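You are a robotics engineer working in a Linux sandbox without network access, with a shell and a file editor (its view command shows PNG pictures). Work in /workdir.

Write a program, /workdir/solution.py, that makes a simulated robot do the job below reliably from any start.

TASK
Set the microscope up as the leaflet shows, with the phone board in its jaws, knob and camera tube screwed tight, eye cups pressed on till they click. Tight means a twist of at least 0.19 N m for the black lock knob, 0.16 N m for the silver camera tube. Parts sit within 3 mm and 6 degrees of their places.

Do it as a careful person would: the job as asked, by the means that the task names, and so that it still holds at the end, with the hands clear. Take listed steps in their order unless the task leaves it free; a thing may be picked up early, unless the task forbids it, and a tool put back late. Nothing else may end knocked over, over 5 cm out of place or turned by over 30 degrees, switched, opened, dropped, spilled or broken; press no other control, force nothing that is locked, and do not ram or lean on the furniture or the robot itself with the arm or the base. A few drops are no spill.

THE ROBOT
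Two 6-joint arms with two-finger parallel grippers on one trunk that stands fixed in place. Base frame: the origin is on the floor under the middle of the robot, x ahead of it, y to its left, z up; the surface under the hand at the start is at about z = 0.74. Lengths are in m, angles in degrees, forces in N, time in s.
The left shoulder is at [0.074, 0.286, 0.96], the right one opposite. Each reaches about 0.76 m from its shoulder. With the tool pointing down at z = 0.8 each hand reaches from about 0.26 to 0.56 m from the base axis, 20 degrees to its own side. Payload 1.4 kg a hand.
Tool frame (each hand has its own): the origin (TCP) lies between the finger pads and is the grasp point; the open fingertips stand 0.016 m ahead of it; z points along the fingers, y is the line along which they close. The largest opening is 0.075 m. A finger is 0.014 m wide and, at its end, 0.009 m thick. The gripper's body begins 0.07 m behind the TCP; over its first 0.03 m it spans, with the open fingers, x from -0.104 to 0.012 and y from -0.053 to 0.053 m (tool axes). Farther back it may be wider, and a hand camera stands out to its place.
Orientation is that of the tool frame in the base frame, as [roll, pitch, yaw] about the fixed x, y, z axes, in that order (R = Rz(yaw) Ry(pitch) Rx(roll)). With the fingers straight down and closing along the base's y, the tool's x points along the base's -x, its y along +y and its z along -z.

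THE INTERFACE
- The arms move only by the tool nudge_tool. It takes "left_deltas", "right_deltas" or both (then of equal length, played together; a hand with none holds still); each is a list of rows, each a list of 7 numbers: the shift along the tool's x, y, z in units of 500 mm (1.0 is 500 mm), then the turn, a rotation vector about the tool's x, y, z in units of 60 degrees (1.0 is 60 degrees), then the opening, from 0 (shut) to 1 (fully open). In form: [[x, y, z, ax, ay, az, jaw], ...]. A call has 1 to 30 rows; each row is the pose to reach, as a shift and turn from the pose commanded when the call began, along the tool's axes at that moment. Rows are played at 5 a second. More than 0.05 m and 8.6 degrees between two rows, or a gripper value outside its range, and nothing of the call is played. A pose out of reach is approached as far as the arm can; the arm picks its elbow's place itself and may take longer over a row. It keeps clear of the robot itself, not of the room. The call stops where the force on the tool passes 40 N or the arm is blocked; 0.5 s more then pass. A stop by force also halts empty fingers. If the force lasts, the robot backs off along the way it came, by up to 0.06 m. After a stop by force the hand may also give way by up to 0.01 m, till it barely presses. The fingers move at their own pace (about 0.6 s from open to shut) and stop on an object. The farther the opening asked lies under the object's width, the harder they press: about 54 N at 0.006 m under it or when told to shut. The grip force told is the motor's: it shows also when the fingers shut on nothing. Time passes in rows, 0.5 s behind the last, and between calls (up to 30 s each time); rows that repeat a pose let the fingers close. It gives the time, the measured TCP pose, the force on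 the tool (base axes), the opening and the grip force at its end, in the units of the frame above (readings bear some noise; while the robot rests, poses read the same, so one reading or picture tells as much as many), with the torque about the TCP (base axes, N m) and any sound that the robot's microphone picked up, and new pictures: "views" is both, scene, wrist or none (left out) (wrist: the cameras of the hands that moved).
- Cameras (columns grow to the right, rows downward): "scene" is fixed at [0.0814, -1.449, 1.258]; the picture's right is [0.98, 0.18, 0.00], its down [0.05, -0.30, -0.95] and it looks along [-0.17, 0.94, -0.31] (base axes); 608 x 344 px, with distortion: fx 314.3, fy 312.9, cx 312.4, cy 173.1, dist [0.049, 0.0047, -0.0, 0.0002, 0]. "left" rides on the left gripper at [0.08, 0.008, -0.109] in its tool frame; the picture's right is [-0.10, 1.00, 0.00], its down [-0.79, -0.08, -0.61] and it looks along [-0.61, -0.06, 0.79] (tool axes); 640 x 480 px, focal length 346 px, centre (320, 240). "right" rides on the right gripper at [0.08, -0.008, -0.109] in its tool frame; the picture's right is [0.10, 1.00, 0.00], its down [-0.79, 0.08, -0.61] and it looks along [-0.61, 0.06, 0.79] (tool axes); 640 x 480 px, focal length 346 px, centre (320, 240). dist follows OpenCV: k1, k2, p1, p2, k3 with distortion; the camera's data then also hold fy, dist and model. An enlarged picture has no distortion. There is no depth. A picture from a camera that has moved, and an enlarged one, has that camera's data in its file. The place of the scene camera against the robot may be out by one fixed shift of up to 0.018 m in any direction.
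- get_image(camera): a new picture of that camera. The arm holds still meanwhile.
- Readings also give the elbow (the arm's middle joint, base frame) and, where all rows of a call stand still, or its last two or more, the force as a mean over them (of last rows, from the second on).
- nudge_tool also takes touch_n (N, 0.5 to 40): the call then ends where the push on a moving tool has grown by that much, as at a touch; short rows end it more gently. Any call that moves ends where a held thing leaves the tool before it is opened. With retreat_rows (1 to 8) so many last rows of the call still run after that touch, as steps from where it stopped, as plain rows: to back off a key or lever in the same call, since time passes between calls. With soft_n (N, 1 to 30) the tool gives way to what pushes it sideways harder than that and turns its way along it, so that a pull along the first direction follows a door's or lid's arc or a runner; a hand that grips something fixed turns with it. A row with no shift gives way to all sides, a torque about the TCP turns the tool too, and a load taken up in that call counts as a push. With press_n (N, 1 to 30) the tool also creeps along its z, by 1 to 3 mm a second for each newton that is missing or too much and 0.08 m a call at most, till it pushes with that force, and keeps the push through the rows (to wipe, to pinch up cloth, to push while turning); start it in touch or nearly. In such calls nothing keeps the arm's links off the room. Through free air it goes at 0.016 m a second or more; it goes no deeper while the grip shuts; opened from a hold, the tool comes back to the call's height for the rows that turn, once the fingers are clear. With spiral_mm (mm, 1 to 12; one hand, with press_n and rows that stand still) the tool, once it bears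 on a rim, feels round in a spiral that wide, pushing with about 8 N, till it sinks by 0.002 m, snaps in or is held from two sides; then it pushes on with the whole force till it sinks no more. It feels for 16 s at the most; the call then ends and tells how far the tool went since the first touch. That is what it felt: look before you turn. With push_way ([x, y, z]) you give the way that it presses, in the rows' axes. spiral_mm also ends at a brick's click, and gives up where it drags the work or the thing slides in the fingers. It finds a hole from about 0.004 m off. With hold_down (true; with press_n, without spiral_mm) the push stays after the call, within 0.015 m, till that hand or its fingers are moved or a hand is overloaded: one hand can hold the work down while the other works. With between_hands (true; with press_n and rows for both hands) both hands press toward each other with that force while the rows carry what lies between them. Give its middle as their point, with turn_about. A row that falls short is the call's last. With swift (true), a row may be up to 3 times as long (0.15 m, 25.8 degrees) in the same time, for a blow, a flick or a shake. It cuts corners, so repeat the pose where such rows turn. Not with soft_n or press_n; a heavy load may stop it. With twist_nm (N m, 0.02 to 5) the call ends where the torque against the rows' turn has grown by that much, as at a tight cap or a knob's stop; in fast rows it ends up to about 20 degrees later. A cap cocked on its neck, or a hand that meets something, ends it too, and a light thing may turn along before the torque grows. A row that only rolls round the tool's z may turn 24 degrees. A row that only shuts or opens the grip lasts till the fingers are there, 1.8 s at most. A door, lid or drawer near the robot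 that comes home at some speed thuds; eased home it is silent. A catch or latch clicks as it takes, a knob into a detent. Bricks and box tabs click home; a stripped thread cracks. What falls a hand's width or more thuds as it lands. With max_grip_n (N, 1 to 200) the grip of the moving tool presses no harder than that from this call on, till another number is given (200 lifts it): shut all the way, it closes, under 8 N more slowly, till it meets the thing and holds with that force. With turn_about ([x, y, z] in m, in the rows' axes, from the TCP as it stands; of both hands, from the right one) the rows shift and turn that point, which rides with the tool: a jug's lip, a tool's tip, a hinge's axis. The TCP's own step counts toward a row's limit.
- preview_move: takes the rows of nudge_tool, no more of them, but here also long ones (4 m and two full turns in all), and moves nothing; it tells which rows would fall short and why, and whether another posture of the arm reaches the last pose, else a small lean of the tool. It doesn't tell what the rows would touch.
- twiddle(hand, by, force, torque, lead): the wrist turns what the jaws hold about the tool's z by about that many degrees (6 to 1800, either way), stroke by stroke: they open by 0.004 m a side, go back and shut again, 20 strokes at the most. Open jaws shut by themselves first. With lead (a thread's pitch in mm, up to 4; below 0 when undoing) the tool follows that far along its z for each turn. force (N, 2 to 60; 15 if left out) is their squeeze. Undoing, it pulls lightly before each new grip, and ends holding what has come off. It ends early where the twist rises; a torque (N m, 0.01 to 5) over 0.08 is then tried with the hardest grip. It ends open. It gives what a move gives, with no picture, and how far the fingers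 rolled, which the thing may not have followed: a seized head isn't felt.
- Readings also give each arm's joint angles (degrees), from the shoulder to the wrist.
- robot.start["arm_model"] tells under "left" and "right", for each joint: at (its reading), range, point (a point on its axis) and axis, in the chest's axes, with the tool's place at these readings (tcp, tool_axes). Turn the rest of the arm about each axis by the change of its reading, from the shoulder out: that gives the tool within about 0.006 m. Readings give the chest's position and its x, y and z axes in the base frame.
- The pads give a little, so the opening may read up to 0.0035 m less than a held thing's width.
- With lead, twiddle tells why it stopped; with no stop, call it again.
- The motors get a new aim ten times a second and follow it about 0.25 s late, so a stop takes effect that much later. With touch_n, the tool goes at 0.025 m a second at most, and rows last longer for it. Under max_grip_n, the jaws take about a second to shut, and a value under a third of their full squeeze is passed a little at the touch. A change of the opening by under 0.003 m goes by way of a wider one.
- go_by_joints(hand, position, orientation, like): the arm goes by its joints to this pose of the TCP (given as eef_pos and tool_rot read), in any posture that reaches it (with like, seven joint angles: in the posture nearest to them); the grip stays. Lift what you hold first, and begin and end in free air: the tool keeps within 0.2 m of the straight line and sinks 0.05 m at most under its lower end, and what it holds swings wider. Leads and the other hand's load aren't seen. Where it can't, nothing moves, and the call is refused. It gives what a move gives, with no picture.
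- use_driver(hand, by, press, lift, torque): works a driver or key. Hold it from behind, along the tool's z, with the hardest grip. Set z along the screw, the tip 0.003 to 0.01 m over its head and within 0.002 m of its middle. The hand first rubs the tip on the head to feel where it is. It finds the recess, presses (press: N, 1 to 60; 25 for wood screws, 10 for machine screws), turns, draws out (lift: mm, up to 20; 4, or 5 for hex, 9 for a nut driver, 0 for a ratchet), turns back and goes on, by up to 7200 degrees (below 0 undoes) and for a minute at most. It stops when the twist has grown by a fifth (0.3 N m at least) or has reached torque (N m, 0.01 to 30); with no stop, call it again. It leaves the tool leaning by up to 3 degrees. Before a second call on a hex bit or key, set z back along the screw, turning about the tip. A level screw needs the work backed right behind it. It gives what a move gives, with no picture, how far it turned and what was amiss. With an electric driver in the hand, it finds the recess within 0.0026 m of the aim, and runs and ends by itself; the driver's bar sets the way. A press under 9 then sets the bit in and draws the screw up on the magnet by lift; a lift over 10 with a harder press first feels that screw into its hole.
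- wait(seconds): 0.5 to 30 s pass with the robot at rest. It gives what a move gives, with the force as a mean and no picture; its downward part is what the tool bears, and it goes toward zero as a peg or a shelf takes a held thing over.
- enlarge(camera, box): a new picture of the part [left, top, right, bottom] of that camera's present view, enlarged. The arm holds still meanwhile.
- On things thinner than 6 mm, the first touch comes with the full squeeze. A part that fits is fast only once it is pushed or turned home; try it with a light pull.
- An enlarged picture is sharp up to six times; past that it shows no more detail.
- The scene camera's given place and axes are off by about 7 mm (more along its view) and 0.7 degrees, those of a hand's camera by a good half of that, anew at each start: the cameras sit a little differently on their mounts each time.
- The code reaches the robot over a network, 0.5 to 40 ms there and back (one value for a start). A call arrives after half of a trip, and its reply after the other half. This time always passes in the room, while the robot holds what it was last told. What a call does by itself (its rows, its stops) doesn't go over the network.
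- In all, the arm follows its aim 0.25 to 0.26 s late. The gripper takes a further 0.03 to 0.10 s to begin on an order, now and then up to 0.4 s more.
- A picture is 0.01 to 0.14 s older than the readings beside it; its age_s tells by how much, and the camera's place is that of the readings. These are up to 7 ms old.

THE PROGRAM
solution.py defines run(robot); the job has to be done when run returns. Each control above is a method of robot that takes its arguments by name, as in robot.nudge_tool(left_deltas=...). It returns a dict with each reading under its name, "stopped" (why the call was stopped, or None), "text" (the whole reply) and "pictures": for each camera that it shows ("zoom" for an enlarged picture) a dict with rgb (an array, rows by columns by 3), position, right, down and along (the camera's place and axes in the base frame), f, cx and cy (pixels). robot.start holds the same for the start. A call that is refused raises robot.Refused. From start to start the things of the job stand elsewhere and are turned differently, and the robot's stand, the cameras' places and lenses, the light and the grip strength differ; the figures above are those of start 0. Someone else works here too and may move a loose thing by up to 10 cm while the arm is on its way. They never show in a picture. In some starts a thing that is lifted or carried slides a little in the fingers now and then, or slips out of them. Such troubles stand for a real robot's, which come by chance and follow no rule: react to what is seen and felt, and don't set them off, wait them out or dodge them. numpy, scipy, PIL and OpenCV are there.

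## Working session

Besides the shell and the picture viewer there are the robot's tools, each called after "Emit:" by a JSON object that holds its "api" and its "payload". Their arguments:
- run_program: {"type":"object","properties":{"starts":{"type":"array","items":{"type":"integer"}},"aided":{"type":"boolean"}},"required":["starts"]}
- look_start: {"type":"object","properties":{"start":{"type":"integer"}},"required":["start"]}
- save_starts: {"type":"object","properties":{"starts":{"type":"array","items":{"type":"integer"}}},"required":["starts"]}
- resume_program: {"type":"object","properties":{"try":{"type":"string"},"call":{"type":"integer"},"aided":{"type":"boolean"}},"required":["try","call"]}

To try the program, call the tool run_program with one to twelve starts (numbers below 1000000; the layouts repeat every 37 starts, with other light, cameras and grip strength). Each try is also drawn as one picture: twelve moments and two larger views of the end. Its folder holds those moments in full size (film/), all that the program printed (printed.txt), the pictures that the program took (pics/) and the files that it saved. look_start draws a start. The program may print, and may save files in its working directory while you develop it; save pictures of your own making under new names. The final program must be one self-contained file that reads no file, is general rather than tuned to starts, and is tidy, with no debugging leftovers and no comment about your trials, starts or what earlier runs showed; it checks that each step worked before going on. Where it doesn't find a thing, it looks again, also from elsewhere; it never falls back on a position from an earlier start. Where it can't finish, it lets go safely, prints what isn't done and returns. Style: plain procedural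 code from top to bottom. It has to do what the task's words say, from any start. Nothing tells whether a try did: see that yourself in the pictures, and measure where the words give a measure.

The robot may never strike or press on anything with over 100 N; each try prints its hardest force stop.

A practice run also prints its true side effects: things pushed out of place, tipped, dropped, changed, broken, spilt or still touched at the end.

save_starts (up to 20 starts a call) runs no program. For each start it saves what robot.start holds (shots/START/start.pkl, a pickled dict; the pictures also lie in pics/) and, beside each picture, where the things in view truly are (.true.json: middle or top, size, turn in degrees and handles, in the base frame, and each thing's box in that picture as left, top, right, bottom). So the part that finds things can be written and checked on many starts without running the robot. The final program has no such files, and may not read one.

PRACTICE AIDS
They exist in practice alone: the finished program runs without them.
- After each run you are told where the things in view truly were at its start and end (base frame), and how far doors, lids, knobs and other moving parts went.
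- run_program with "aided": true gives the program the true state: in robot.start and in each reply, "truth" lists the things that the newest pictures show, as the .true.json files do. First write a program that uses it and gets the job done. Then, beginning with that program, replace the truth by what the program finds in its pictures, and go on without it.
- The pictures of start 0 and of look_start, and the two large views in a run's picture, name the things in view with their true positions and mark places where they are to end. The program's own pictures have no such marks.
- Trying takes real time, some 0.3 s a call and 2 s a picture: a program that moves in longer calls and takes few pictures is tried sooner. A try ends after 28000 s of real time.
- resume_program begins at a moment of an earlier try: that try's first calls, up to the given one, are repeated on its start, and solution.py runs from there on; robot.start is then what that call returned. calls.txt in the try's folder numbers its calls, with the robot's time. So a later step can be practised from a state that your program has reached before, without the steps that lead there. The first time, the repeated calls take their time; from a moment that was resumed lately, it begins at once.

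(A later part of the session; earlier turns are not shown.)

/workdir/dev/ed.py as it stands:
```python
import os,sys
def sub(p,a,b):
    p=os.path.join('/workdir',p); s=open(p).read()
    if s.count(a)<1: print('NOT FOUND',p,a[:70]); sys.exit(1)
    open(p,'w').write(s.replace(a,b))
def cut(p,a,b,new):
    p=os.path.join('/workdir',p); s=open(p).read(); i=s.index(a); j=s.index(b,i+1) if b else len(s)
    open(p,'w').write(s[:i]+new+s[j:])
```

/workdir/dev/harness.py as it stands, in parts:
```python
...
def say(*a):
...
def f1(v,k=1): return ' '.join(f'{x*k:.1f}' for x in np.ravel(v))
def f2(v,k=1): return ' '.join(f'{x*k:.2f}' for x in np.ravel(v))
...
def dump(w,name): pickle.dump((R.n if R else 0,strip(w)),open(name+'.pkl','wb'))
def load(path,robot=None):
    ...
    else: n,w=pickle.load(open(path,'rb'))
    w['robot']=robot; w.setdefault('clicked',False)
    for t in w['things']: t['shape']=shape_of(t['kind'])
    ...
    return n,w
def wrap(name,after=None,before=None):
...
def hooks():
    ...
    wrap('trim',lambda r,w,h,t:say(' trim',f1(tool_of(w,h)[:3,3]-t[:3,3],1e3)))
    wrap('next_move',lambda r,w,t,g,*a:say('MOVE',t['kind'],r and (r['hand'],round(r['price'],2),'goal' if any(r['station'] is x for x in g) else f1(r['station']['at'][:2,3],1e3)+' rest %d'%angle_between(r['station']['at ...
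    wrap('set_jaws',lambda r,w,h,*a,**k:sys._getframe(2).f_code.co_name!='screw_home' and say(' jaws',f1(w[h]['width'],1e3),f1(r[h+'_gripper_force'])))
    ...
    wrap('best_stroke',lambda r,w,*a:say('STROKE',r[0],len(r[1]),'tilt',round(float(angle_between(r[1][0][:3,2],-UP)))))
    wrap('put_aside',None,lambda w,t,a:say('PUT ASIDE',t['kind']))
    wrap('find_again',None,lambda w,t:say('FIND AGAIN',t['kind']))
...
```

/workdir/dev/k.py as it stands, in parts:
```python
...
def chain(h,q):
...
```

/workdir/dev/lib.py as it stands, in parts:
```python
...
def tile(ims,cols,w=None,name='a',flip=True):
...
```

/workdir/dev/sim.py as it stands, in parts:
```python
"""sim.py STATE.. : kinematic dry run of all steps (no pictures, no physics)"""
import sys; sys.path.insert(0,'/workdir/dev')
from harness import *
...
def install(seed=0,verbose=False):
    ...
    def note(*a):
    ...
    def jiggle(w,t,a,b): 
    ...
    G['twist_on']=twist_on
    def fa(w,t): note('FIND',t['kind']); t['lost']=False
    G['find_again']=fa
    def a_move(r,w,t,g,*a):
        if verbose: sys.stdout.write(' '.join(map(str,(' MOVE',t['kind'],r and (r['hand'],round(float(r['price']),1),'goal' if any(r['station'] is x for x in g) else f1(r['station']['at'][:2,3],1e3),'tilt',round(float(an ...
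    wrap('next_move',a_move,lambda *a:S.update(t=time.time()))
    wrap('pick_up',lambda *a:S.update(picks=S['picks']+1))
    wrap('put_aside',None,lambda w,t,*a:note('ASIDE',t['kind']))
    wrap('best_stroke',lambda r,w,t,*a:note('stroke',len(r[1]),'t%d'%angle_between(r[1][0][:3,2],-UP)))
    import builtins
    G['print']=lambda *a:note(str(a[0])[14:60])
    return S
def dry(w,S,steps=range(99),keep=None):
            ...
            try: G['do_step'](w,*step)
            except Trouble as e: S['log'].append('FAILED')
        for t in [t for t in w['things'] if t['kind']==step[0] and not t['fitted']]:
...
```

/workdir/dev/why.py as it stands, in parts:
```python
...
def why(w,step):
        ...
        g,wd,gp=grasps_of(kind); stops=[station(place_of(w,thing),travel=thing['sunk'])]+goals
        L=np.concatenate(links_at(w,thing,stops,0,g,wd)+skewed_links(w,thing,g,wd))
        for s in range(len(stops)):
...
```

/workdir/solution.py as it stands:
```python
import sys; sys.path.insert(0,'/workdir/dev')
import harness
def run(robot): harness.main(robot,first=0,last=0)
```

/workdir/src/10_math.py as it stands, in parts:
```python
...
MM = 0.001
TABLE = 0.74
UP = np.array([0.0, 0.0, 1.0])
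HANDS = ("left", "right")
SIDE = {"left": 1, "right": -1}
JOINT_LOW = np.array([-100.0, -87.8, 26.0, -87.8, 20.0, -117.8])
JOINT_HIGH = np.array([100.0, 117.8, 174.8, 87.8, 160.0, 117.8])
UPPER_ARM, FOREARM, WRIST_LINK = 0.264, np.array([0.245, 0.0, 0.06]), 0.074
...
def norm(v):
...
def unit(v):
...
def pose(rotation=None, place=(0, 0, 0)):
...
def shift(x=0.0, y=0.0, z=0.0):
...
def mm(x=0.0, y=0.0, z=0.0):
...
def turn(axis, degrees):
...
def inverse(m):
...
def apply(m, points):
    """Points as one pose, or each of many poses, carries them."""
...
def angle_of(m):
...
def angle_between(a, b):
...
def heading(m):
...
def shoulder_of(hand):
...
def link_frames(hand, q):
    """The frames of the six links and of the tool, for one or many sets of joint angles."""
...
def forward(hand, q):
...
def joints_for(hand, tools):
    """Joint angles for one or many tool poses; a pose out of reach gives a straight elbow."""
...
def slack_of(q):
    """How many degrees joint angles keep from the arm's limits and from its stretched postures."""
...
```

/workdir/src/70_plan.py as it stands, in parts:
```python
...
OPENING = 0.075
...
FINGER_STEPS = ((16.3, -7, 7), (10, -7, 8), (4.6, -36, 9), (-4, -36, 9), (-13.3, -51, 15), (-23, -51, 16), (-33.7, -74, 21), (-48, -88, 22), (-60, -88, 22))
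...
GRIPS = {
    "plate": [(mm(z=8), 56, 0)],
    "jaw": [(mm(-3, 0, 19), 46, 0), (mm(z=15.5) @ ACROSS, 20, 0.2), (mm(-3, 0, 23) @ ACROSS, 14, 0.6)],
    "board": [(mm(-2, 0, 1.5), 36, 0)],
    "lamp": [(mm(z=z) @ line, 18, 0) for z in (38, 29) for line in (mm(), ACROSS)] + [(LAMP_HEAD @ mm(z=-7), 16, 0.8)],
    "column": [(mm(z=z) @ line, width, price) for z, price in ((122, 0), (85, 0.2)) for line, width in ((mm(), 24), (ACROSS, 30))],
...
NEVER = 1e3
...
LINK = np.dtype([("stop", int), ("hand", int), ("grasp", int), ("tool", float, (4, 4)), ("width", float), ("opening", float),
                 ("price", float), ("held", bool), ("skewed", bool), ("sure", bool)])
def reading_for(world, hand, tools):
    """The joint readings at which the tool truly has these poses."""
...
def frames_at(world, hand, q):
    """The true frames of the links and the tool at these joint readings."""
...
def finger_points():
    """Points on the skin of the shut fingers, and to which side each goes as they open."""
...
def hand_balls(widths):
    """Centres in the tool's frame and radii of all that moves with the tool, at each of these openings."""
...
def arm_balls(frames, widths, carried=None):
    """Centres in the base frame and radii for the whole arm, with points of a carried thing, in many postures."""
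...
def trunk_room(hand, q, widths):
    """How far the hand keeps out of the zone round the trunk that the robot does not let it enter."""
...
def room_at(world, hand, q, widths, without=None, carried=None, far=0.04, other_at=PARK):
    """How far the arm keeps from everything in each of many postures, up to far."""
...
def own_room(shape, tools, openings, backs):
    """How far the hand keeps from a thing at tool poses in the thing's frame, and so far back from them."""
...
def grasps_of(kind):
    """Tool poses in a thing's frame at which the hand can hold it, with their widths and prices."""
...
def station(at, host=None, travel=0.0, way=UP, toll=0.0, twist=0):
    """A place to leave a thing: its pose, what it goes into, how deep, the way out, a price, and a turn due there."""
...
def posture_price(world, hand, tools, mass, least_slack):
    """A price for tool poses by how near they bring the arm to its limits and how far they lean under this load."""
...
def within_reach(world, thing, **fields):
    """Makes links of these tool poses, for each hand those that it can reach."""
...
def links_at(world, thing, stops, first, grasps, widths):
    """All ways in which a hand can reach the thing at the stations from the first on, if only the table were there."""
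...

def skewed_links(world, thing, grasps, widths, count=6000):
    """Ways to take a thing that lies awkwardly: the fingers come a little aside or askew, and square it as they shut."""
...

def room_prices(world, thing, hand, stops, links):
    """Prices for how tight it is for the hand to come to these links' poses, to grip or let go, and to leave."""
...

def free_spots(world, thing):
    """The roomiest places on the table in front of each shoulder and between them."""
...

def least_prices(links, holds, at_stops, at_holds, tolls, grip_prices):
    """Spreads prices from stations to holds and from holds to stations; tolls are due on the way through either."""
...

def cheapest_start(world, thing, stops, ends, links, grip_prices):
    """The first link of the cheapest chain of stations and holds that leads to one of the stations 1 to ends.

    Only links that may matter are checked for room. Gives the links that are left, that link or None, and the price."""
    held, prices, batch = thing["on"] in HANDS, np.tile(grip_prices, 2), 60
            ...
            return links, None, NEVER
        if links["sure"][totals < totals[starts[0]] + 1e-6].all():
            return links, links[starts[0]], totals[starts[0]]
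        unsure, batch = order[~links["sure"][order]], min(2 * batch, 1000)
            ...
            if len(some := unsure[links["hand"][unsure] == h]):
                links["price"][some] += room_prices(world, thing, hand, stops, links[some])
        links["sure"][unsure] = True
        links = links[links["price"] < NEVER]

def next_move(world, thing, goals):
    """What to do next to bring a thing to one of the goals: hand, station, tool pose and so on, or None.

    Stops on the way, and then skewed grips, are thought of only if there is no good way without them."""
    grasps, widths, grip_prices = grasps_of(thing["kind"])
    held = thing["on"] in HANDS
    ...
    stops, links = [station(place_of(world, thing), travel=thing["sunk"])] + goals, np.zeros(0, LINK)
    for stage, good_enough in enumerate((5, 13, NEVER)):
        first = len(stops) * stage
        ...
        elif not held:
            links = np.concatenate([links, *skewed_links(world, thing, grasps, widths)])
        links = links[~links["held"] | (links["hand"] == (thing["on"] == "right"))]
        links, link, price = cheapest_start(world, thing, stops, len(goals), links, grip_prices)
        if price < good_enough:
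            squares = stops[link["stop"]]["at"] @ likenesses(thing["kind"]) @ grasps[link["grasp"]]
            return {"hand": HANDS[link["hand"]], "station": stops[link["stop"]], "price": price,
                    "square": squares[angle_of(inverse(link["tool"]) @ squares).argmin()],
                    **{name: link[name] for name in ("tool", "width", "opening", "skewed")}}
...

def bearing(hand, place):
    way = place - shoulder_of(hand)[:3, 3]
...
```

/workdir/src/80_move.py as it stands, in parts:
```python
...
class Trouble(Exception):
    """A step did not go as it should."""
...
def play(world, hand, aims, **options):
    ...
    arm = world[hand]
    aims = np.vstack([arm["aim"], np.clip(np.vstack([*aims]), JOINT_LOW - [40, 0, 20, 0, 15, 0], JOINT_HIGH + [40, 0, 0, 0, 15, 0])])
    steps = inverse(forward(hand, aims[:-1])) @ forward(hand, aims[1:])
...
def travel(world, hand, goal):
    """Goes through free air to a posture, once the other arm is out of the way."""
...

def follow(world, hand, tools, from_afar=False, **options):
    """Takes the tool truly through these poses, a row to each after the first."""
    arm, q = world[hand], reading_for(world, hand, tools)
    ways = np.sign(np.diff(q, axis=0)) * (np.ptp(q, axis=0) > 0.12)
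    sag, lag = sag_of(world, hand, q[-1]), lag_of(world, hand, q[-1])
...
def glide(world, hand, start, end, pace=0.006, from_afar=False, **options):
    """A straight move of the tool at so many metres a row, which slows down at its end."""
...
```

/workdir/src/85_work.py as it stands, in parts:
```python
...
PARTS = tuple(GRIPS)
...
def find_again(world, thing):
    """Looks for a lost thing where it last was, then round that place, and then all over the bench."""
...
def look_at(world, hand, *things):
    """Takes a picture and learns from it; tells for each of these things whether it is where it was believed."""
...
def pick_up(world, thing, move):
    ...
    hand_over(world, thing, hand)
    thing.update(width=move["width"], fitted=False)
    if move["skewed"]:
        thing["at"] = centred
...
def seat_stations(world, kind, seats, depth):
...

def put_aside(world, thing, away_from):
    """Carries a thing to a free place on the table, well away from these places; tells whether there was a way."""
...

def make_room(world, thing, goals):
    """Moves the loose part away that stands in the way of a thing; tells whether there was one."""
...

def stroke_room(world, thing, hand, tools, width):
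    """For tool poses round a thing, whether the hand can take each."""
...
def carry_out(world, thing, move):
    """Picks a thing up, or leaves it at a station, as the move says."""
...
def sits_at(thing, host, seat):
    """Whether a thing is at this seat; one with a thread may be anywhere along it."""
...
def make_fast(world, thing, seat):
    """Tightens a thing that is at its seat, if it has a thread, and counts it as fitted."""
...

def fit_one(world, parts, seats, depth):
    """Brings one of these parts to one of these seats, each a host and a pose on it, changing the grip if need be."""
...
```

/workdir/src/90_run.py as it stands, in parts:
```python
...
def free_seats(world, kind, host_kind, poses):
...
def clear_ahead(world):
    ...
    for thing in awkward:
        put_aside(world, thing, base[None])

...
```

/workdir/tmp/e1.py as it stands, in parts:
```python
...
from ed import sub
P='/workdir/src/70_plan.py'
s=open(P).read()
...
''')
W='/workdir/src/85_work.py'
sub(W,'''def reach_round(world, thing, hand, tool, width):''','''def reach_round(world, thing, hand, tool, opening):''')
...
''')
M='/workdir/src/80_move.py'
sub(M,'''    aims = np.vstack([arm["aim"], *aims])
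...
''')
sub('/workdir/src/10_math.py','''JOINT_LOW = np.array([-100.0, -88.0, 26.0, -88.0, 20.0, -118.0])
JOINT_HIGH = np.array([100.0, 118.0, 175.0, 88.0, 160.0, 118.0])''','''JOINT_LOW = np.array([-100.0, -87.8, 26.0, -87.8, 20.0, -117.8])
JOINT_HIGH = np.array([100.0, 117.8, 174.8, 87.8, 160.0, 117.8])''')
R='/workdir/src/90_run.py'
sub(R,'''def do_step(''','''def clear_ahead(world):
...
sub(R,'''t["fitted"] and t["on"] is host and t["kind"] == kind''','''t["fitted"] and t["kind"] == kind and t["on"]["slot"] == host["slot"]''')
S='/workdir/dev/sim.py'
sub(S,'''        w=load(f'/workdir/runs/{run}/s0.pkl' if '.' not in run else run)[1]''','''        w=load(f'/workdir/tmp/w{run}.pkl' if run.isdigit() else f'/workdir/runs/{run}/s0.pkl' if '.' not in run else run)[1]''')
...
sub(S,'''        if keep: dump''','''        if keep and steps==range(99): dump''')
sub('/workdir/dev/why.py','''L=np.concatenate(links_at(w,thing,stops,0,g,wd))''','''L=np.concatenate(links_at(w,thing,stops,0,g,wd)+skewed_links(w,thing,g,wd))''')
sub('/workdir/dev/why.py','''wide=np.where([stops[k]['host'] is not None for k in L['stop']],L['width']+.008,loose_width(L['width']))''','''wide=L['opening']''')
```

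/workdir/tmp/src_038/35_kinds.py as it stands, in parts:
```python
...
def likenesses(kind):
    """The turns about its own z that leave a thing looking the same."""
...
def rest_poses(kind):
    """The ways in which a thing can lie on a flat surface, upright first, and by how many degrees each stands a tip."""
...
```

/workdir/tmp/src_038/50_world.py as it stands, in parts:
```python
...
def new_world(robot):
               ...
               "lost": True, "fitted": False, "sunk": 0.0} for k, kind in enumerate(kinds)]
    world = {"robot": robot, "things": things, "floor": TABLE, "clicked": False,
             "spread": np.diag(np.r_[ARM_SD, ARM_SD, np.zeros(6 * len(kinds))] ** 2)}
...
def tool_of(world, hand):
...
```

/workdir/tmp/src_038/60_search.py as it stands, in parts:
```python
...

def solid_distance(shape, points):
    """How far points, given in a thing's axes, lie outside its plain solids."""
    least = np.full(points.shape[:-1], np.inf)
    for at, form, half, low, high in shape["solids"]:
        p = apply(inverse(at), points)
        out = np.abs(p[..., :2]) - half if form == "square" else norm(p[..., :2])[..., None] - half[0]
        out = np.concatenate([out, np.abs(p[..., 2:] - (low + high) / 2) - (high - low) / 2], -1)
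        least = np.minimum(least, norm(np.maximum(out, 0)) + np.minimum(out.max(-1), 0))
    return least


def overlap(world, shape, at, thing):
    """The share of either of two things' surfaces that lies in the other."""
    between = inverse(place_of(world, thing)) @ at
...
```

```bash
cd /workdir && sed -n 85,120p src/20_mesh.py | grep -n "solids" ; cat > tmp/e2.py <<'E'
import sys; sys.path.insert(0,'/workdir/dev')
from ed import *
P='src/70_plan.py'; W='src/85_work.py'; M='src/80_move.py'; R='src/90_run.py'; S='src/60_search.py'
cut(S,'def solid_distance(','def overlap(','''def solid_distance(shape, points):
    """How far points, given in a thing's axes, lie outside its plain solids."""
    flat, least = np.float32(points.reshape(-1, 3).T), np.float32(np.inf)
    for at, form, half, low, high in shape["solids"]:
        x, y, z = np.float32(at[:3, :3].T) @ flat - np.float32(at[:3, 3] @ at[:3, :3] + [0, 0, (low + high) / 2])[:, None]
        x, y = (np.abs(x) - float(half[0]), np.abs(y) - float(half[1])) if form == "square" else (np.sqrt(x * x + y * y) - float(half[0]), -1)
        z = np.abs(z) - float(high - low) / 2
        outside = np.sqrt(np.maximum(x, 0) ** 2 + np.maximum(y, np.float32(0)) ** 2 + np.maximum(z, 0) ** 2)
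        least = np.minimum(least, outside + np.minimum(np.maximum(np.maximum(x, y), z), 0))
    return least.reshape(points.shape[:-1])


''')
sub('src/10_math.py','26.0, -87.8, 20.0,','26.0, -87.8, 17.0,'); sub('src/10_math.py','87.8, 160.0,','87.8, 163.0,')
sub(M,'[40, 0, 20, 0, 15, 0]','[40, 0, 20, 0, 12, 0]'); sub(M,'[40, 0, 0, 0, 15, 0]','[40, 0, 0, 0, 12, 0]')
cut(P,'def skewed_links(','def room_prices(','''def over_table(tools, widths):
    """Whether the hand clears the table at these tool poses."""
    centres, radii = hand_balls(0)
    spread = np.r_[np.ones(len(finger_points()[0])), np.zeros(len(radii) - len(finger_points()[0]))] * np.sign(centres[0, :, 1])
    lowest = tools[:, 2, :3] @ centres[0].T + np.outer(tools[:, 2, 1] * widths / 2, spread) - radii
    return lowest.min(1) + tools[:, 2, 3] > TABLE + 0.0015


def skewed_links(world, thing, grasps, widths, count=40000):
    """Ways to take a thing that lies awkwardly: the fingers come a little aside or askew, and square it as they shut."""
    shape, at, rng = thing["shape"], place_of(world, thing), np.random.default_rng(0)
    squares = likenesses(thing["kind"])[:, None] @ grasps
    spot, grasp = rng.choice(np.argwhere((at @ squares)[..., 2, 2] < -0.5), count).T
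    skews = rng.uniform(-1, 1, (3, count)) * rng.uniform(0.3, 1, (3, count))
    aside, lean, spin = skews * np.array([5, 6, 6] if thing["sunk"] else [5, 28, 35])[:, None]
    tools = at @ squares[spot, grasp] @ mm(aside, 0, 8) @ turn("x", lean) @ turn("z", spin) @ mm(z=-8)
    free = over_table(tools, widths[grasp] + 0.008)
    links = np.concatenate([np.zeros(0, LINK)] + within_reach(world, thing, grasp=grasp[free], tool=tools[free], width=widths[grasp[free]],
                                                              price=3 + 3 * (skews[:, free] ** 2).sum(0), skewed=True))
    links = links[rng.permutation(len(links))[:5000]]
    tools, margin = inverse(at) @ links["tool"], rng.uniform(3, 6, len(links))
    x, y, z = np.moveaxis(apply(inverse(tools), shape["skin"]), -1, 0) / MM
    between = (z < 19) & (x < 9) & (x > np.interp(z, *np.array(FINGER_STEPS)[::-1, :2].T) - 3)
    low, high = y.min(1, initial=0, where=between), y.max(1, initial=0, where=between)
    tools = tools @ mm(y=(low + high) / 2)
    links["tool"], links["opening"] = at @ tools, np.maximum((high - low) * MM, links["width"]) + 2 * margin * MM
    links["price"] += 6 / margin
    return links[(links["opening"] <= OPENING) & (own_room(shape, tools, links["opening"], (0, 0.015)) > 0.0025)]


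''')
sub(P,'*skewed_links(world, thing, grasps, widths)','skewed_links(world, thing, grasps, widths)')
sub('dev/why.py','+skewed_links(w,thing,g,wd))','+[skewed_links(w,thing,g,wd)])')
cut(P,'def free_spots(','def least_prices(','''def room_round(world, thing, points):
    """How far points are from all things on the bench but this one."""
    room = np.full(points.shape[:-1], 0.15)
    for other in present(world):
        if other is not thing and other["on"] not in HANDS:
            room = np.minimum(room, solid_distance(other["shape"], apply(inverse(place_of(world, other)), points.reshape(-1, 3))).reshape(room.shape))
    return room


def unease(places):
    """How awkward places are for the arms: near the trunk, or far from both shoulders."""
    reach = np.minimum(*(norm(places[..., :2] - shoulder_of(hand)[:2, 3]) for hand in HANDS))
    return np.maximum(0.33 - places[..., 0], 0) + np.maximum(reach - 0.44, 0)


def free_spots(world, thing, count):
    """Roomy and handy places on the table, and some on the tray."""
    spots = np.stack(np.meshgrid(np.arange(0.26, 0.62, 0.015), np.arange(-0.56, 0.48, 0.015), [TABLE + 0.003]), -1).reshape(-1, 3)
    radius, room, chosen = thing["shape"]["radius"], room_round(world, thing, spots), []
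    worth = np.where(room > 0.5 * radius + 0.012, np.minimum(room, radius + 0.05) - 0.4 * unease(spots), -np.inf)
    while len(chosen) < count and worth.max() > -1:
        chosen.append([*spots[worth.argmax(), :2], TABLE])
        worth[norm(spots - chosen[-1]) < 0.08] = -np.inf
    on_tray = [(x, y, 21) for x in (-50, 50) for y in (-42, 44)] if radius < 0.055 else [(0, -40, 21), (0, 40, 21)]
    return chosen + [spot for tray in present(world, "tray") for spot in apply(tray["at"], np.array(on_tray) * MM)]


def resting_stations(world, thing, count=7):
    """Where a thing can be set down to take it anew: on free table, on the tray or in one of its holes."""
    kind, shape, stops = thing["kind"], thing["shape"], []
    spins, spots = turn("z", np.arange(0, 360 / KINDS[kind][1], 30)), free_spots(world, thing, count)
    for rest, firmness in zip(*rest_poses(kind)):
        if spots and (kind in TOP_HEAVY or rest[2, 2] > 0.999):
            poses = (pose(None, spots)[:, None] @ spins @ rest).reshape(-1, 4, 4)
            room = room_round(world, thing, apply(shift(z=0.007) @ poses, shape["skin"][:80])).min(1)
            stops += [station(at, toll=2 + 10 / (firmness + 2) + 0.5 * (at[2, 3] - rest[2, 3] > TABLE + 0.01)) for at in poses[room > 0.005]]
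    for tray in present(world, "tray"):
        for kinds, at, _, foot in TRAY_HOLES:
            seat = tray["at"] @ mm(*at, foot + 5)
            if kind in kinds and kind == "lamp" and room_round(world, thing, apply(seat, [[0, 0, 0.04], [0, 0, 0.06]])).min() > 0.025:
                stops += [station(seat @ turn("z", spin), tray, (16 - foot) * MM, toll=4.5) for spin in (0, 90, 180, 270)]
    return stops


''')
sub(P,'def cheapest_start(world, thing, stops, ends, links, grip_prices):','def cheapest_chain(world, thing, stops, ends, links, grip_prices, pushy):')
sub(P,'''    """The first link of the cheapest chain of stations and holds that leads to one of the stations 1 to ends.

    Only links that may matter are checked for room. Gives the links that are left, that link or None, and the price."""''',
'''    """The cheapest chain of stations and holds that leads to one of the stations 1 to ends.

    Only links that may matter are checked for room. Gives the links that are left, those of the chain and its price."""''')
sub(P,'''        if links["sure"][totals < totals[starts[0]] + 1e-6].all():
            return links, links[starts[0]], totals[starts[0]]''','''        chain = np.r_[starts[0], np.flatnonzero(totals < totals[starts[0]] + 1e-6)]
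        if links["sure"][chain].all():
            return links, links[chain], totals[starts[0]]''')
sub(P,'''                links["price"][some] += room_prices(world, thing, hand, stops, links[some])
''','''                extra = room_prices(world, thing, hand, stops, links[some])
                if pushy and (extra >= NEVER).any():
                    extra[extra >= NEVER] = 8 + room_prices(without_parts(world), thing, hand, stops, links[some[extra >= NEVER]])
                links["price"][some] += extra
''')
sub(P,'def least_prices(','''def without_parts(world, *kept):
    """The world as it would be if the loose parts, but for these, were not there."""
    return dict(world, things=[t for t in world["things"] if t["fitted"] or t["kind"] not in GRIPS or any(t is k for k in kept)])


def least_prices(''')
sub(P,'def next_move(world, thing, goals):','def next_move(world, thing, goals, pushy=False):')
sub(P,'''    Stops on the way, and then skewed grips, are thought of only if there is no good way without them."""''',
'''    Stops on the way, and then skewed grips, are thought of only if there is no good way without them.
    A pushy plan takes it that loose parts can be moved out of its way."""''')
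sub(P,'''        links, link, price = cheapest_start(world, thing, stops, len(goals), links, grip_prices)
        if price < good_enough:
''','''        links, chain, price = cheapest_chain(world, thing, stops, len(goals), links, grip_prices, pushy)
        if price < good_enough + 9 * pushy and chain is not None:
            link = chain[0]
''')
sub(P,'"price": price,\n','"price": price, "chain": chain, "stops": stops,\n')
sub(P,'enumerate((5, 13, NEVER))','enumerate((5, 17, NEVER))')
sub(P,'def bearing(','''def best_shove(world, thing, count=2500):
    """A hand, a tool pose and a shift with which the shut fingers push a thing to a better place; or None."""
    shape, at, rng = thing["shape"], place_of(world, thing), world["dice"]
    points, centre = apply(at, shape["skin"][:120]), apply(at, shape["centre"])
    ways = (turn("z", np.arange(0, 360, 15.0))[:, None, :3, 0] * np.array([[0.025], [0.045], [0.07]])).reshape(-1, 3)
    paths = shift(*np.moveaxis(ways[:, None] * np.linspace(0, 1, 5)[:, None], -1, 0))
    room = room_round(world, thing, apply(paths, points + 0.004 * UP))
    gain = np.minimum(room[:, -1], 0.045).mean(1) - 0.5 * unease(centre + ways) + rng.normal(0, 0.003, len(ways))
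    room = room.min(2)
    free = (room.min(1) > np.minimum(room[:, 0], 0.002) - 0.002) & (centre[0] + ways[:, 0] > min(centre[0] - 0.003, 0.28))
    for way in ways[free][np.argsort(-gain[free])[:12]]:
        rotations = turn("z", rng.uniform(0, 360, count)) @ turn("y", 180 - rng.uniform(0, 45, count)) @ turn("z", rng.uniform(0, 360, count))
        touched = points[rng.integers(len(points), size=count)]
        height = np.maximum(touched[:, 2] - 0.005, points[:, 2].min() + 0.005)
        tips = np.c_[touched[:, :2] - np.outer(rng.uniform(0.009, 0.02, count), unit(way)[:2]), np.minimum(height, points[:, 2].min() + 0.02)]
        tools = pose(None, tips) @ rotations @ mm(z=-14)
        gap, bite = (own_room(shape, inverse(at) @ pose(None, step) @ tools, 0, [0]) for step in (0 * way, 0.01 * unit(way)))
        above = own_room(shape, inverse(at) @ shift(z=0.012) @ tools, 0, [0])
        tools = tools[(gap > 0.003) & (above > 0.003) & (bite < -0.002) & over_table(tools, 0)]
        off_centre = np.abs(np.cross(apply(tools, [0, 0, 0.012]) - centre, unit(way))[:, 2])
        options = []
        for hand in HANDS if len(tools) else ():
            prices = 100 * off_centre
            for step, least in ((0 * way, 0.002), (0.04 * UP, 0.008), (0.5 * way, 0.001), (way, 0.001), (way + 0.04 * UP, 0.005)):
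                if len(some := np.flatnonzero(prices < NEVER)):
                    poses = pose(None, step) @ tools[some]
                    blocked = room_at(world, hand, reading_for(world, hand, poses), 0.0, thing, far=0.01) < least
                    prices[some] += posture_price(world, hand, poses, 0, 3) / 4 + NEVER * (blocked | (slack_of(reading_for(world, hand, poses)) < 3))
            options.append((prices.min(), hand, tools[prices.argmin()]))
        if options and (best := min(options, key=lambda option: option[0]))[0] < NEVER:
            return *best[1:], way
    return None


def bearing(''')
sub('src/50_world.py','"clicked": False,','"clicked": False, "dice": np.random.default_rng(0),')
sub('dev/harness.py',"w.setdefault('clicked',False)","w.setdefault('clicked',False); w.setdefault('dice',np.random.default_rng(0))")
cut(W,'def put_aside(','def stroke_room(','''def put_aside(world, thing, centres, radii):
    """Carries a thing to a free place outside these balls; tells whether there was a way."""
    for _ in range(6):
        goals = [stop for stop in resting_stations(world, thing, 12) if stop["host"] is None and
                 (norm(centres - apply(stop["at"], thing["shape"]["middle"])) - radii).min() > thing["shape"]["radius"] + 0.01]
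        move = next_move(world, thing, goals) if goals else None
        if move is None:
            return False
        carry_out(world, thing, move)
        if any(move["station"] is goal for goal in goals):
            return True
    return False


def make_room(world, thing, move):
    """Moves the loose parts away that stand in the way of a pushy plan; tells whether any was moved."""
    parts = [t for t in present(world, *PARTS) if t is not thing and not t["fitted"]]
    blockers, centres, radii = {}, [], []
    for h, hand in enumerate(HANDS):
        if len(links := move["chain"][move["chain"]["hand"] == h]):
            blockers.update({t["slot"]: t for t in parts
                             if room_prices(without_parts(world, t), thing, hand, move["stops"], links).max() >= NEVER})
            balls = arm_balls(frames_at(world, hand, reading_for(world, hand, links["tool"])), links["opening"])
            centres.append(balls[0].reshape(-1, 3))
            radii.append(np.tile(balls[1], len(links)))
    return any([put_aside(world, other, np.vstack(centres), np.concatenate(radii)) for other in blockers.values()])


def shove(world, thing):
    """Pushes a thing that the fingers cannot get round to where it has more room; tells whether there was a way."""
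    plan = None if thing["on"] else best_shove(world, thing)
    if plan is None:
        return False
    hand, tool, way = plan
    start = inverse(place_of(world, thing)) @ tool
    world[hand]["jaw"] = 0.0
    travel(world, hand, reading_for(world, hand, shift(z=0.04) @ tool))
    loosen(world, thing, 2, 0.3, 0.3, 3)
    if look_at(world, hand, thing)[0]:
        tool = pose(None, (place_of(world, thing) @ start)[:3, 3] * [1, 1, 0] + tool[2, 3] * UP) @ pose(tool[:3, :3])
        glide(world, hand, shift(z=0.032) @ tool, tool, from_afar=True)
        glide(world, hand, tool, pose(None, way) @ tool, 0.004)
        thing["at"] = pose(None, 0.85 * way) @ thing["at"]
        glide(world, hand, tool_of(world, hand), pose(None, 0.04 * UP + 0.85 * way) @ tool)
    thing["lost"] = True
    return True


''')
cut(W,'def fit_one(',None,'''def change_seats(world, thing, seats, depth):
    """If a part can get only to the seat that its twin has, moves the twin on to the free one; tells whether it did."""
    for twin in present(world, thing["kind"]):
        if twin["fitted"] and thing["kind"] in TOP_HEAVY:
            emptied = dict(world, things=[t for t in world["things"] if t is not twin])
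            if next_move(emptied, thing, seat_stations(world, thing["kind"], [(twin["on"], twin["at"])], depth)) and \\
                    next_move(world, twin, seat_stations(world, thing["kind"], seats, depth)):
                twin["fitted"] = False
                fit_one(world, [twin], seats, depth)
                return True
    return False


def fit_one(world, parts, seats, depth):
    """Brings one of these parts to one of these seats, each a host and a pose on it, or clears the way for that."""
    for _ in range(24):
        for thing in [stack_under(seats[0][0])[-1], *parts]:
            if thing["lost"]:
                find_again(world, thing)
        for thing, (host, seat) in itertools.product(parts, seats):
            if sits_at(thing, host, seat):
                return make_fast(world, thing, seat)
        goals = seat_stations(world, parts[0]["kind"], seats, depth)
        parts, moves = [t for t in parts if t["on"] in HANDS] or parts, []
        for thing in parts:
            if not any(move["price"] < 6 for _, move in moves) and (move := next_move(world, thing, goals)):
                moves.append((thing, move))
        if moves:
            thing, move = min(moves, key=lambda pair: pair[1]["price"])
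            carry_out(world, thing, move)
            parts = [thing]
        elif parts[0]["on"] in HANDS:
            release(world, parts[0])
        elif change_seats(world, parts[0], seats, depth):
            return None
        elif not any((move := next_move(world, thing, goals, pushy=True)) and make_room(world, thing, move) or shove(world, thing)
                     for thing in parts):
            raise Trouble(f"no way was found to bring the {parts[0]['kind']} to its place")
    raise Trouble(f"the {parts[0]['kind']} did not get to its place")
''')
sub(W,'def make_room(','''def release(world, thing):
    """Sets a held thing down wherever that can be done, if need be where it was taken from."""
    world[thing["on"]]["failures"].append(thing["taken"]["posture"])
    if not put_aside(world, thing, np.zeros((1, 3)), 0):
        carry_out(world, thing, thing["taken"])


def make_room(''')
sub(W,'''    thing.update(width=move["width"], fitted=False)
''','''    thing.update(width=move["width"], fitted=False, taken=dict(move, tool=tool_of(world, hand), posture=arm["read"]))
''')
sub(R,'put_aside(world, thing, base[None])','put_aside(world, thing, base[None], 0.2)')
# lean instead of passing the wrist's limit
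sub(M,'''def follow(world, hand, tools, from_afar=False, **options):
    """Takes the tool truly through these poses, a row to each after the first."""
    arm, q = world[hand], reading_for(world, hand, tools)
''','''def leaning_readings(world, hand, tools):
    """The joint readings for tool poses; where the wrist cannot bend far enough, the tool leans about its tip."""
    for _ in range(12):
        q = reading_for(world, hand, tools)
        excess = np.maximum(q[:, 3] - JOINT_HIGH[3] + 1, 0)
        if excess.max() < 0.3:
            break
        axis = link_frames(hand, q[-1])[3][:3, 1]
        tools = pose(turn(axis, -0.3 * np.minimum(excess, 10))[:, :3, :3] @ tools[:, :3, :3], tools[:, :3, 3])
    return q


def follow(world, hand, tools, from_afar=False, **options):
    """Takes the tool truly through these poses, a row to each after the first."""
    arm, q = world[hand], leaning_readings(world, hand, tools)
''')
D='dev/sim.py'
sub(D,"    wrap('put_aside',None,","    wrap('shove',lambda r,w,t:note('SHOVE' if r else 'noshove',t['kind'],f1(middle_of(w,t)[:2],1e3))); wrap('change_seats',lambda r,*a:r and note('SWAP')); wrap('release',None,lambda *a:note('RELEASE'))\n    wrap('put_aside',None,")
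sub(D,"def fa(w,t): note('FIND',t['kind']); t['lost']=False","def fa(w,t):\n        if np.allclose(t['at'],np.eye(4)): raise Trouble('no way: unknown')\n        t['lost']=False; jiggle(w,t,2,15)")
sub(D,"def a_move(r,w,t,g,*a):","def a_move(r,w,t,g,*a,**k):"); sub(D,"lambda *a:S.update(t=time.time())","lambda *a,**k:S.update(t=time.time())")
sub(D,"note(str(a[0])[14:60])","note(str(a[0])[14:34])")
sub(D,"    wrap('best_stroke',lambda r,w,t,*a:note(","    wrap('best_stroke',lambda r,w,t,*a:len(r[1])<20 and note(")
sub('dev/harness.py',"lambda r,w,t,g,*a:say('MOVE'","lambda r,w,t,g,*a,**k:say('MOVE'")
sub('dev/harness.py',"lambda w,t,a:say('PUT ASIDE',t['kind']))","lambda w,t,*a:say('PUT ASIDE',t['kind'])); wrap('best_shove',lambda r,w,t:say('SHOVE',t['kind'],r and (r[0],f1(r[2],1e3)))); wrap('change_seats',lambda r,*a:say('SWAP',r)); wrap('release',None,lambda *a:say('RELEASE'))")
E
python tmp/e2.py 2>&1 | tail -3; (timeout 560 python dev/sim.py -s0,1,2,3,6 1 3 4 5 > tmp/o1.txt 2>&1 & timeout 560 python dev/sim.py -s0,1,2,3,6 6 7 8 16 > tmp/o2.txt 2>&1; wait; tail -n 8 tmp/o1.txt tmp/o2.txt | cut -c1-500)
```

```text
32:    solids = [piece["solid"] for piece in pieces if piece["solid"]]
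33:    bounds = [apply(at, corner) for at, _, (x, y), *ends in solids for corner in itertools.product((-x, x), (-y, y), ends)]
36:            "centre": centre, "skin": skin, "main": np.bincount(paints[picked]).argmax(), "solids": solids, "corners": np.array(bounds)}
==> tmp/o1.txt <==
1 518s rows 6189 calls 438: jaw+1 14s; lamp [no way: unknown., FAILED]; arm 498s [SHOVE arm 578.6 -581.9, SHOVE arm 548.6 -531.5, SHOVE arm 499.6 -499.2, SHOVE arm 444.9 -511.9, SHOVE arm 423.6 -545.1, SHOVE arm 433.0 -528.8, SHOVE arm 419.6 -511.1, SHOVE arm 447.8 -539.8, SHOVE arm 458.1 -517.7, SHOVE arm 441.0 -459.5, SHOVE arm 406.8 -437.0, SHOVE arm 395.5 -456.3, SHOVE arm 404.2 -422.0, SHOVE arm 389.1 -402.8, SHOVE arm 385.5 -424.3, SHOVE arm 404.5 -412.1, SHOVE arm 358.9 -370.2, SHOVE arm 

==> tmp/o2.txt <==
6 76s rows 1423 calls 123: plate [noshove plate 205.4 -302.0, no way was found to , FAILED]; jaw+2 26s; board [skew 12.0]; lamp+4 37s
7 69s rows 1581 calls 137: jaw+2 33s; lamp+4 28s; arm+1
8 151s rows 1308 calls 101: jaw 9s [skew 12.8]; lamp+1 134s [SHOVE lamp 214.0 248.7, SHOVE lamp 323.8 138.0, SHOVE lamp 344.0 134.5, noshove lamp 343.0 132.5, no way was found to , FAILED]
16 127s rows 1502 calls 120: plate [skew 6.6]; jaw+2 25s; lamp+2 94s [skew 5.2, SHOVE lamp 209.0 -66.6, noshove lamp 201.5 -66.1, no way was found to , FAILED]
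```

```bash
cd /workdir && sed -i "s/except Trouble as e: S\['log'\].append('FAILED')/except Trouble as e: S['log'].append('FAILED'); dump(w,f'\/workdir\/tmp\/{keep}_f{i}')/" dev/sim.py && cat > tmp/t32.py <<'E'
import sys; sys.path.insert(0,'/workdir/dev')
from why import *
w=load('/workdir/tmp/dry1_6.pkl')[1]; step=STEPS[6]; thing=present(w,'arm')[0]
goals=seat_stations(w,'arm',free_seats(w,*step[:3]),step[3]*MM); g,wd,gp=grasps_of('arm'); stops=[station(place_of(w,thing))]+goals
print(f1(goals[0]['at'][:3,3],1e3),heading(goals[0]['at']))
L=np.concatenate(links_at(w,thing,stops,1,g,wd))
for h,hand in enumerate(HANDS):
    l=L[L['hand']==h]
    if len(l): print(hand,len(l),blockers(w,thing,hand,stops,l)[:6],sorted(set(angle_between(l['tool'][:,:3,2],-UP).round()))); ok=l[room_prices(w,thing,hand,stops,l)<NEVER]; print(len(ok),[(int(x['width']*1e3),int(angle_between(x['tool'][:3,2],-UP))) for x in ok][::3])
w=load('/workdir/tmp/dry6_0.pkl')[1]; thing=present(w,'plate')[0]; g,wd,gp=grasps_of('plate'); stops=[station(place_of(w,thing))]
L=np.concatenate(links_at(w,thing,stops,0,g,wd)+[skewed_links(w,thing,g,wd)]); l=L[L['hand']==1]; q=reading_for(w,'right',l['tool']); r=trunk_room('right',q,l['opening'])
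for k in np.argsort(-r)[:4]: print('plate',f1(r[k],1e3),f1(q[k]),f1(l['tool'][k][:3,3],1e3),'read',f1(forward('right',q[k])[:3,3],1e3),f2(l['tool'][k][:3,2]),l['skewed'][k])
E
python tmp/t32.py 2>&1 | cut -c1-420; grep -v "^ " runs/036_start2/log.txt | cut -c1-150 | head -40
```

```text
556.1 -195.2 854.4 -90.26476136842462
left 12 [('ok', 9), ('lim', 3)] [np.float64(83.0), np.float64(90.0), np.float64(98.0)]
9 [(40, 90), (40, 97), (40, 90)]
right 62 [('lim', 59), ('ok', 3)] [np.float64(7.0), np.float64(15.0), np.float64(22.0), np.float64(30.0), np.float64(37.0), np.float64(45.0), np.float64(52.0), np.float64(60.0), np.float64(67.0)]
3 [(30, 60)]
plate -2.3 -16.2 7.3 156.7 19.6 90.8 75.4 206.3 -303.9 761.1 read 217.5 -303.9 763.2 -0.08 0.01 -1.00 True
plate -2.6 -23.0 10.2 156.2 18.5 84.0 66.5 205.7 -302.7 761.2 read 216.5 -303.8 763.0 -0.05 0.14 -0.99 True
plate -3.1 -23.1 10.3 156.1 18.5 84.0 66.4 205.7 -302.9 761.1 read 216.5 -304.1 762.9 -0.05 0.14 -0.99 True
plate -3.4 -22.3 11.3 154.9 19.3 84.1 62.9 205.5 -302.5 761.2 read 216.3 -303.4 762.9 -0.07 0.14 -0.99 Truegrep: runs/036_start2/log.txt: No such file or directory
```

```bash
cd /workdir && ls runs/036_start2 runs/037_start3 | head -20; head -c 2600 runs/036_start2/printed.txt; echo; head -c 1200 runs/037_start3/printed.txt
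```

```text
runs/036_start2:
calls.txt
film
film.png
pics
prev.pkl
printed.txt
solution.py
top.txt

runs/037_start3:
calls.txt
film
film.png
log.txt
printed.txt
solution.py
left hand would fall short: row 30 (row 30: the arm would meet the robot's body; short by 0.007 m and 1.0 degrees; no clear posture reaches the last pose from here; it does with the tool turned by [-11.0, 4.0, -9.0] degrees about the base axes)
left hand would fall short: row 15 (row 15: joint 4 at its end (1 is at the shoulder); short by 0.009 m and 1.0 degrees; another posture of the arm reaches the last pose)
500 159.34398412704468
```

```bash
cd /workdir && cat runs/036_start2/solution.py | cut -c1-220 | head -40; python - <<'E'
import pickle
d=pickle.load(open('/workdir/runs/036_start2/prev.pkl','rb')); print(type(d),len(d)); print(str(d[0])[:700])
E
```

```text
import sys; sys.path.insert(0,'/workdir/dev')
import harness
from harness import *
def goto(robot,h,q):
    M=forward(h,q)
    return robot.go_by_joints(hand=h,position=M[:3,3].tolist(),like=np.insert(q,2,0).tolist(),orientation=Rotation.from_matrix(M[:3,:3]).as_euler('xyz',degrees=True).tolist())
def prev(robot,h,q0,Q):
    steps=inverse(forward(h,q0))@forward(h,Q)
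    if angle_of(steps).max()>170: return None
    rows=np.c_[steps[:,:3,3]/.5,Rotation.from_matrix(steps[:,:3,:3]).as_rotvec(degrees=True)/60,np.ones(len(Q))]
    return robot.preview_move(**{h+'_deltas':rows.tolist()})['text']
def run(robot):
    os.system('(sleep 20; top -b -n 1 | head -15 > top.txt) &')
    w=new_world(robot); w['floor']=TABLE+.17; travel(w,'right',PARK); travel(w,'left',PARK)
    h='left'; q0=np.array([0,10,100,40,90,0.]); goto(robot,h,q0); t0=time.time()
    print(prev(robot,h,q0,np.linspace(q0,[-25,-3.8,159.9,-9.5,70.2,-38.1],31)[1:]))
    print(prev(robot,h,q0,np.vstack([np.linspace(q0,[36.6,-28.4,109,89.5,102.9,60.3],16)[1:],np.linspace([36.6,-28.4,109,89.5,102.9,60.3],[-33.9,22.1,135.3,42.5,75.9,38.5],16)[1:]])))
    rng=np.random.default_rng(0); out=[]
    while len(out)<500 and time.time()-t0<200:
        q=rng.uniform([-95,-70,100,-90,15,-125],[95,50,178,90,165,125]); T=forward(h,q)
        if T[2,3]<.745 or T[0,3]<.12 or T[2,2]>.2 or T[2,3]>1.15: continue
        Q=np.linspace(q0,q,31)[1:]; t=prev(robot,h,q0,Q)
        if t: out.append((Q,t))
    pickle.dump(out,open('prev.pkl','wb')); print(len(out),time.time()-t0)
<class 'list'> 500
(array([[ 1.19349596e+00,  8.88901903e+00,  1.00351251e+02,
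         3.99955967e+01,  9.01267716e+01, -1.58131770e+00],
       [ 2.38699192e+00,  7.77803806e+00,  1.00702502e+02,
         3.99911934e+01,  9.02535432e+01, -3.16263541e+00],
       [ 3.58048788e+00,  6.66705709e+00,  1.01053753e+02,
         3.99867901e+01,  9.03803148e+01, -4.74395311e+00],
       [ 4.77398384e+00,  5.55607612e+00,  1.01405004e+02,
         3.99823868e+01,  9.05070864e+01, -6.32527081e+00],
       [ 5.96747980e+00,  4.44509515e+00,  1.01756255e+02,
         3.99779835e+01,  9.06338581e+01, -7.90658852e+00],
       [ 7.16097576e+00,  3.33411418e+00,  1.02107505e+02,
         3.99735802e+01,  9.07606297e+01, -9.
```

```bash
cd /workdir && cat > solution.py <<'E'
import sys; sys.path.insert(0,'/workdir/dev')
import harness
from harness import *
def run(robot):
    w=new_world(robot); w['floor']=TABLE+.17; travel(w,'right',PARK); travel(w,'left',PARK)
    h='left'; q0=np.array([10,10,130,40,90,0.]); M=forward(h,q0)
    robot.go_by_joints(hand=h,position=M[:3,3].tolist(),like=np.insert(q0,2,0).tolist(),orientation=Rotation.from_matrix(M[:3,:3]).as_euler('xyz',degrees=True).tolist())
    rng=np.random.default_rng(0); out=[]; t0=time.time()
    while len(out)<420 and time.time()-t0<200:
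        Rm=turn('z',rng.uniform(0,360))@turn('y',180-rng.uniform(0,45))@turn('z',rng.uniform(0,360)); width=rng.choice([0,.035,.07])
        xs=np.arange(.32,.13,-.002); T=shift(xs,rng.uniform(-.15,.5),rng.uniform(.755,.785))@Rm; Q=joints_for(h,T)
        r=trunk_room(h,Q,width); k=np.argmax(r<0)
        if k<9 or k+17>len(xs): continue
        Q=Q[k-9:k+17]
        if slack_of(Q).min()<1 or not over_table(T[k:k+1],np.array([width]))[0]: continue
        A=np.vstack([np.linspace(q0,Q[0]-[0,14,0,0,0,0],4)[1:],Q[0]-[0,6,0,0,0,0],Q])
        steps=inverse(M)@forward(h,A)
        if angle_of(steps).max()>170: continue
        rows=np.c_[steps[:,:3,3]/.5,Rotation.from_matrix(steps[:,:3,:3]).as_rotvec(degrees=True)/60,np.full(len(A),width/.075)]
        try: out.append((A,width,robot.preview_move(left_deltas=rows.tolist())['text']))
        except robot.Refused as e: pass
    pickle.dump(out,open('prev.pkl','wb'))
E
```

```text
(no output)
```

Emit:
{"api": "run_program", "payload": {"starts": [2], "aided": true}}

```text
start 2: the program ran to its end; ended at 21 s after 303 calls; force stops 0; side effects: none; picture: runs/039_start2/film.png
truly, at the start (base frame, m): microscope base middle [0.329, -0.06, 0.773], turned -89.0 degrees; white stage plate middle [0.253, -0.302, 0.745], turned -82.0 degrees; brown board jaw middle [0.275, 0.428, 0.753], turned -88.0 degrees; spot lamp middle [0.517, 0.141, 0.749], turned 64.0 degrees; brown board jaw middle [0.5, -0.012, 0.753], turned 176.0 degrees; spot lamp middle [0.613, 0.25, 0.749], turned -90.0 degrees; green phone board middle [0.278, -0.457, 0.754], turned -95.0 degrees; square column middle [0.554, 0.327, 0.817], turned -69.0 degrees; black spacer sleeve middle [0.628, -0.408, 0.764], turned 68.0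 degrees; blue focus arm middle [0.437, -0.448, 0.765], turned -91.0 degrees; binocular body middle [0.401, -0.315, 0.802], turned 53.0 degrees; eyepiece middle [0.59, 0.019, 0.766], turned 22.0 degrees; eyepiece middle [0.574, -0.096, 0.766], turned 102.0 degrees; red eyepiece camera middle [0.524, 0.048, 0.768], turned -7.0 degrees; black lock knob middle [0.539, -0.233, 0.749], turned 39.0 degrees; rubber eye cup middle [0.495, 0.425, 0.747], turned -98.0 degrees
truly, at the end (base frame, m): microscope base middle [0.329, -0.06, 0.773], turned -89.0 degrees; white stage plate middle [0.253, -0.302, 0.745], turned -82.0 degrees; brown board jaw middle [0.275, 0.428, 0.753], turned -88.0 degrees; spot lamp middle [0.517, 0.141, 0.749], turned 64.0 degrees; brown board jaw middle [0.5, -0.012, 0.753], turned 176.0 degrees; spot lamp middle [0.613, 0.25, 0.749], turned -90.0 degrees; green phone board middle [0.278, -0.457, 0.754], turned -95.0 degrees; square column middle [0.554, 0.327, 0.817], turned -69.0 degrees; black spacer sleeve middle [0.628, -0.408, 0.764], turned 68.0 degrees; blue focus arm middle [0.437, -0.448, 0.765], turned -91.0 degrees; binocular body middle [0.401, -0.315, 0.802], turned 53.0 degrees; eyepiece middle [0.59, 0.019, 0.766], turned 22.0 degrees; eyepiece middle [0.574, -0.096, 0.766], turned 102.0 degrees; red eyepiece camera middle [0.524, 0.048, 0.768], turned -7.0 degrees; black lock knob middle [0.539, -0.233, 0.749], turned 39.0 degrees; rubber eye cup middle [0.495, 0.425, 0.747], turned -98.0 degrees
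```

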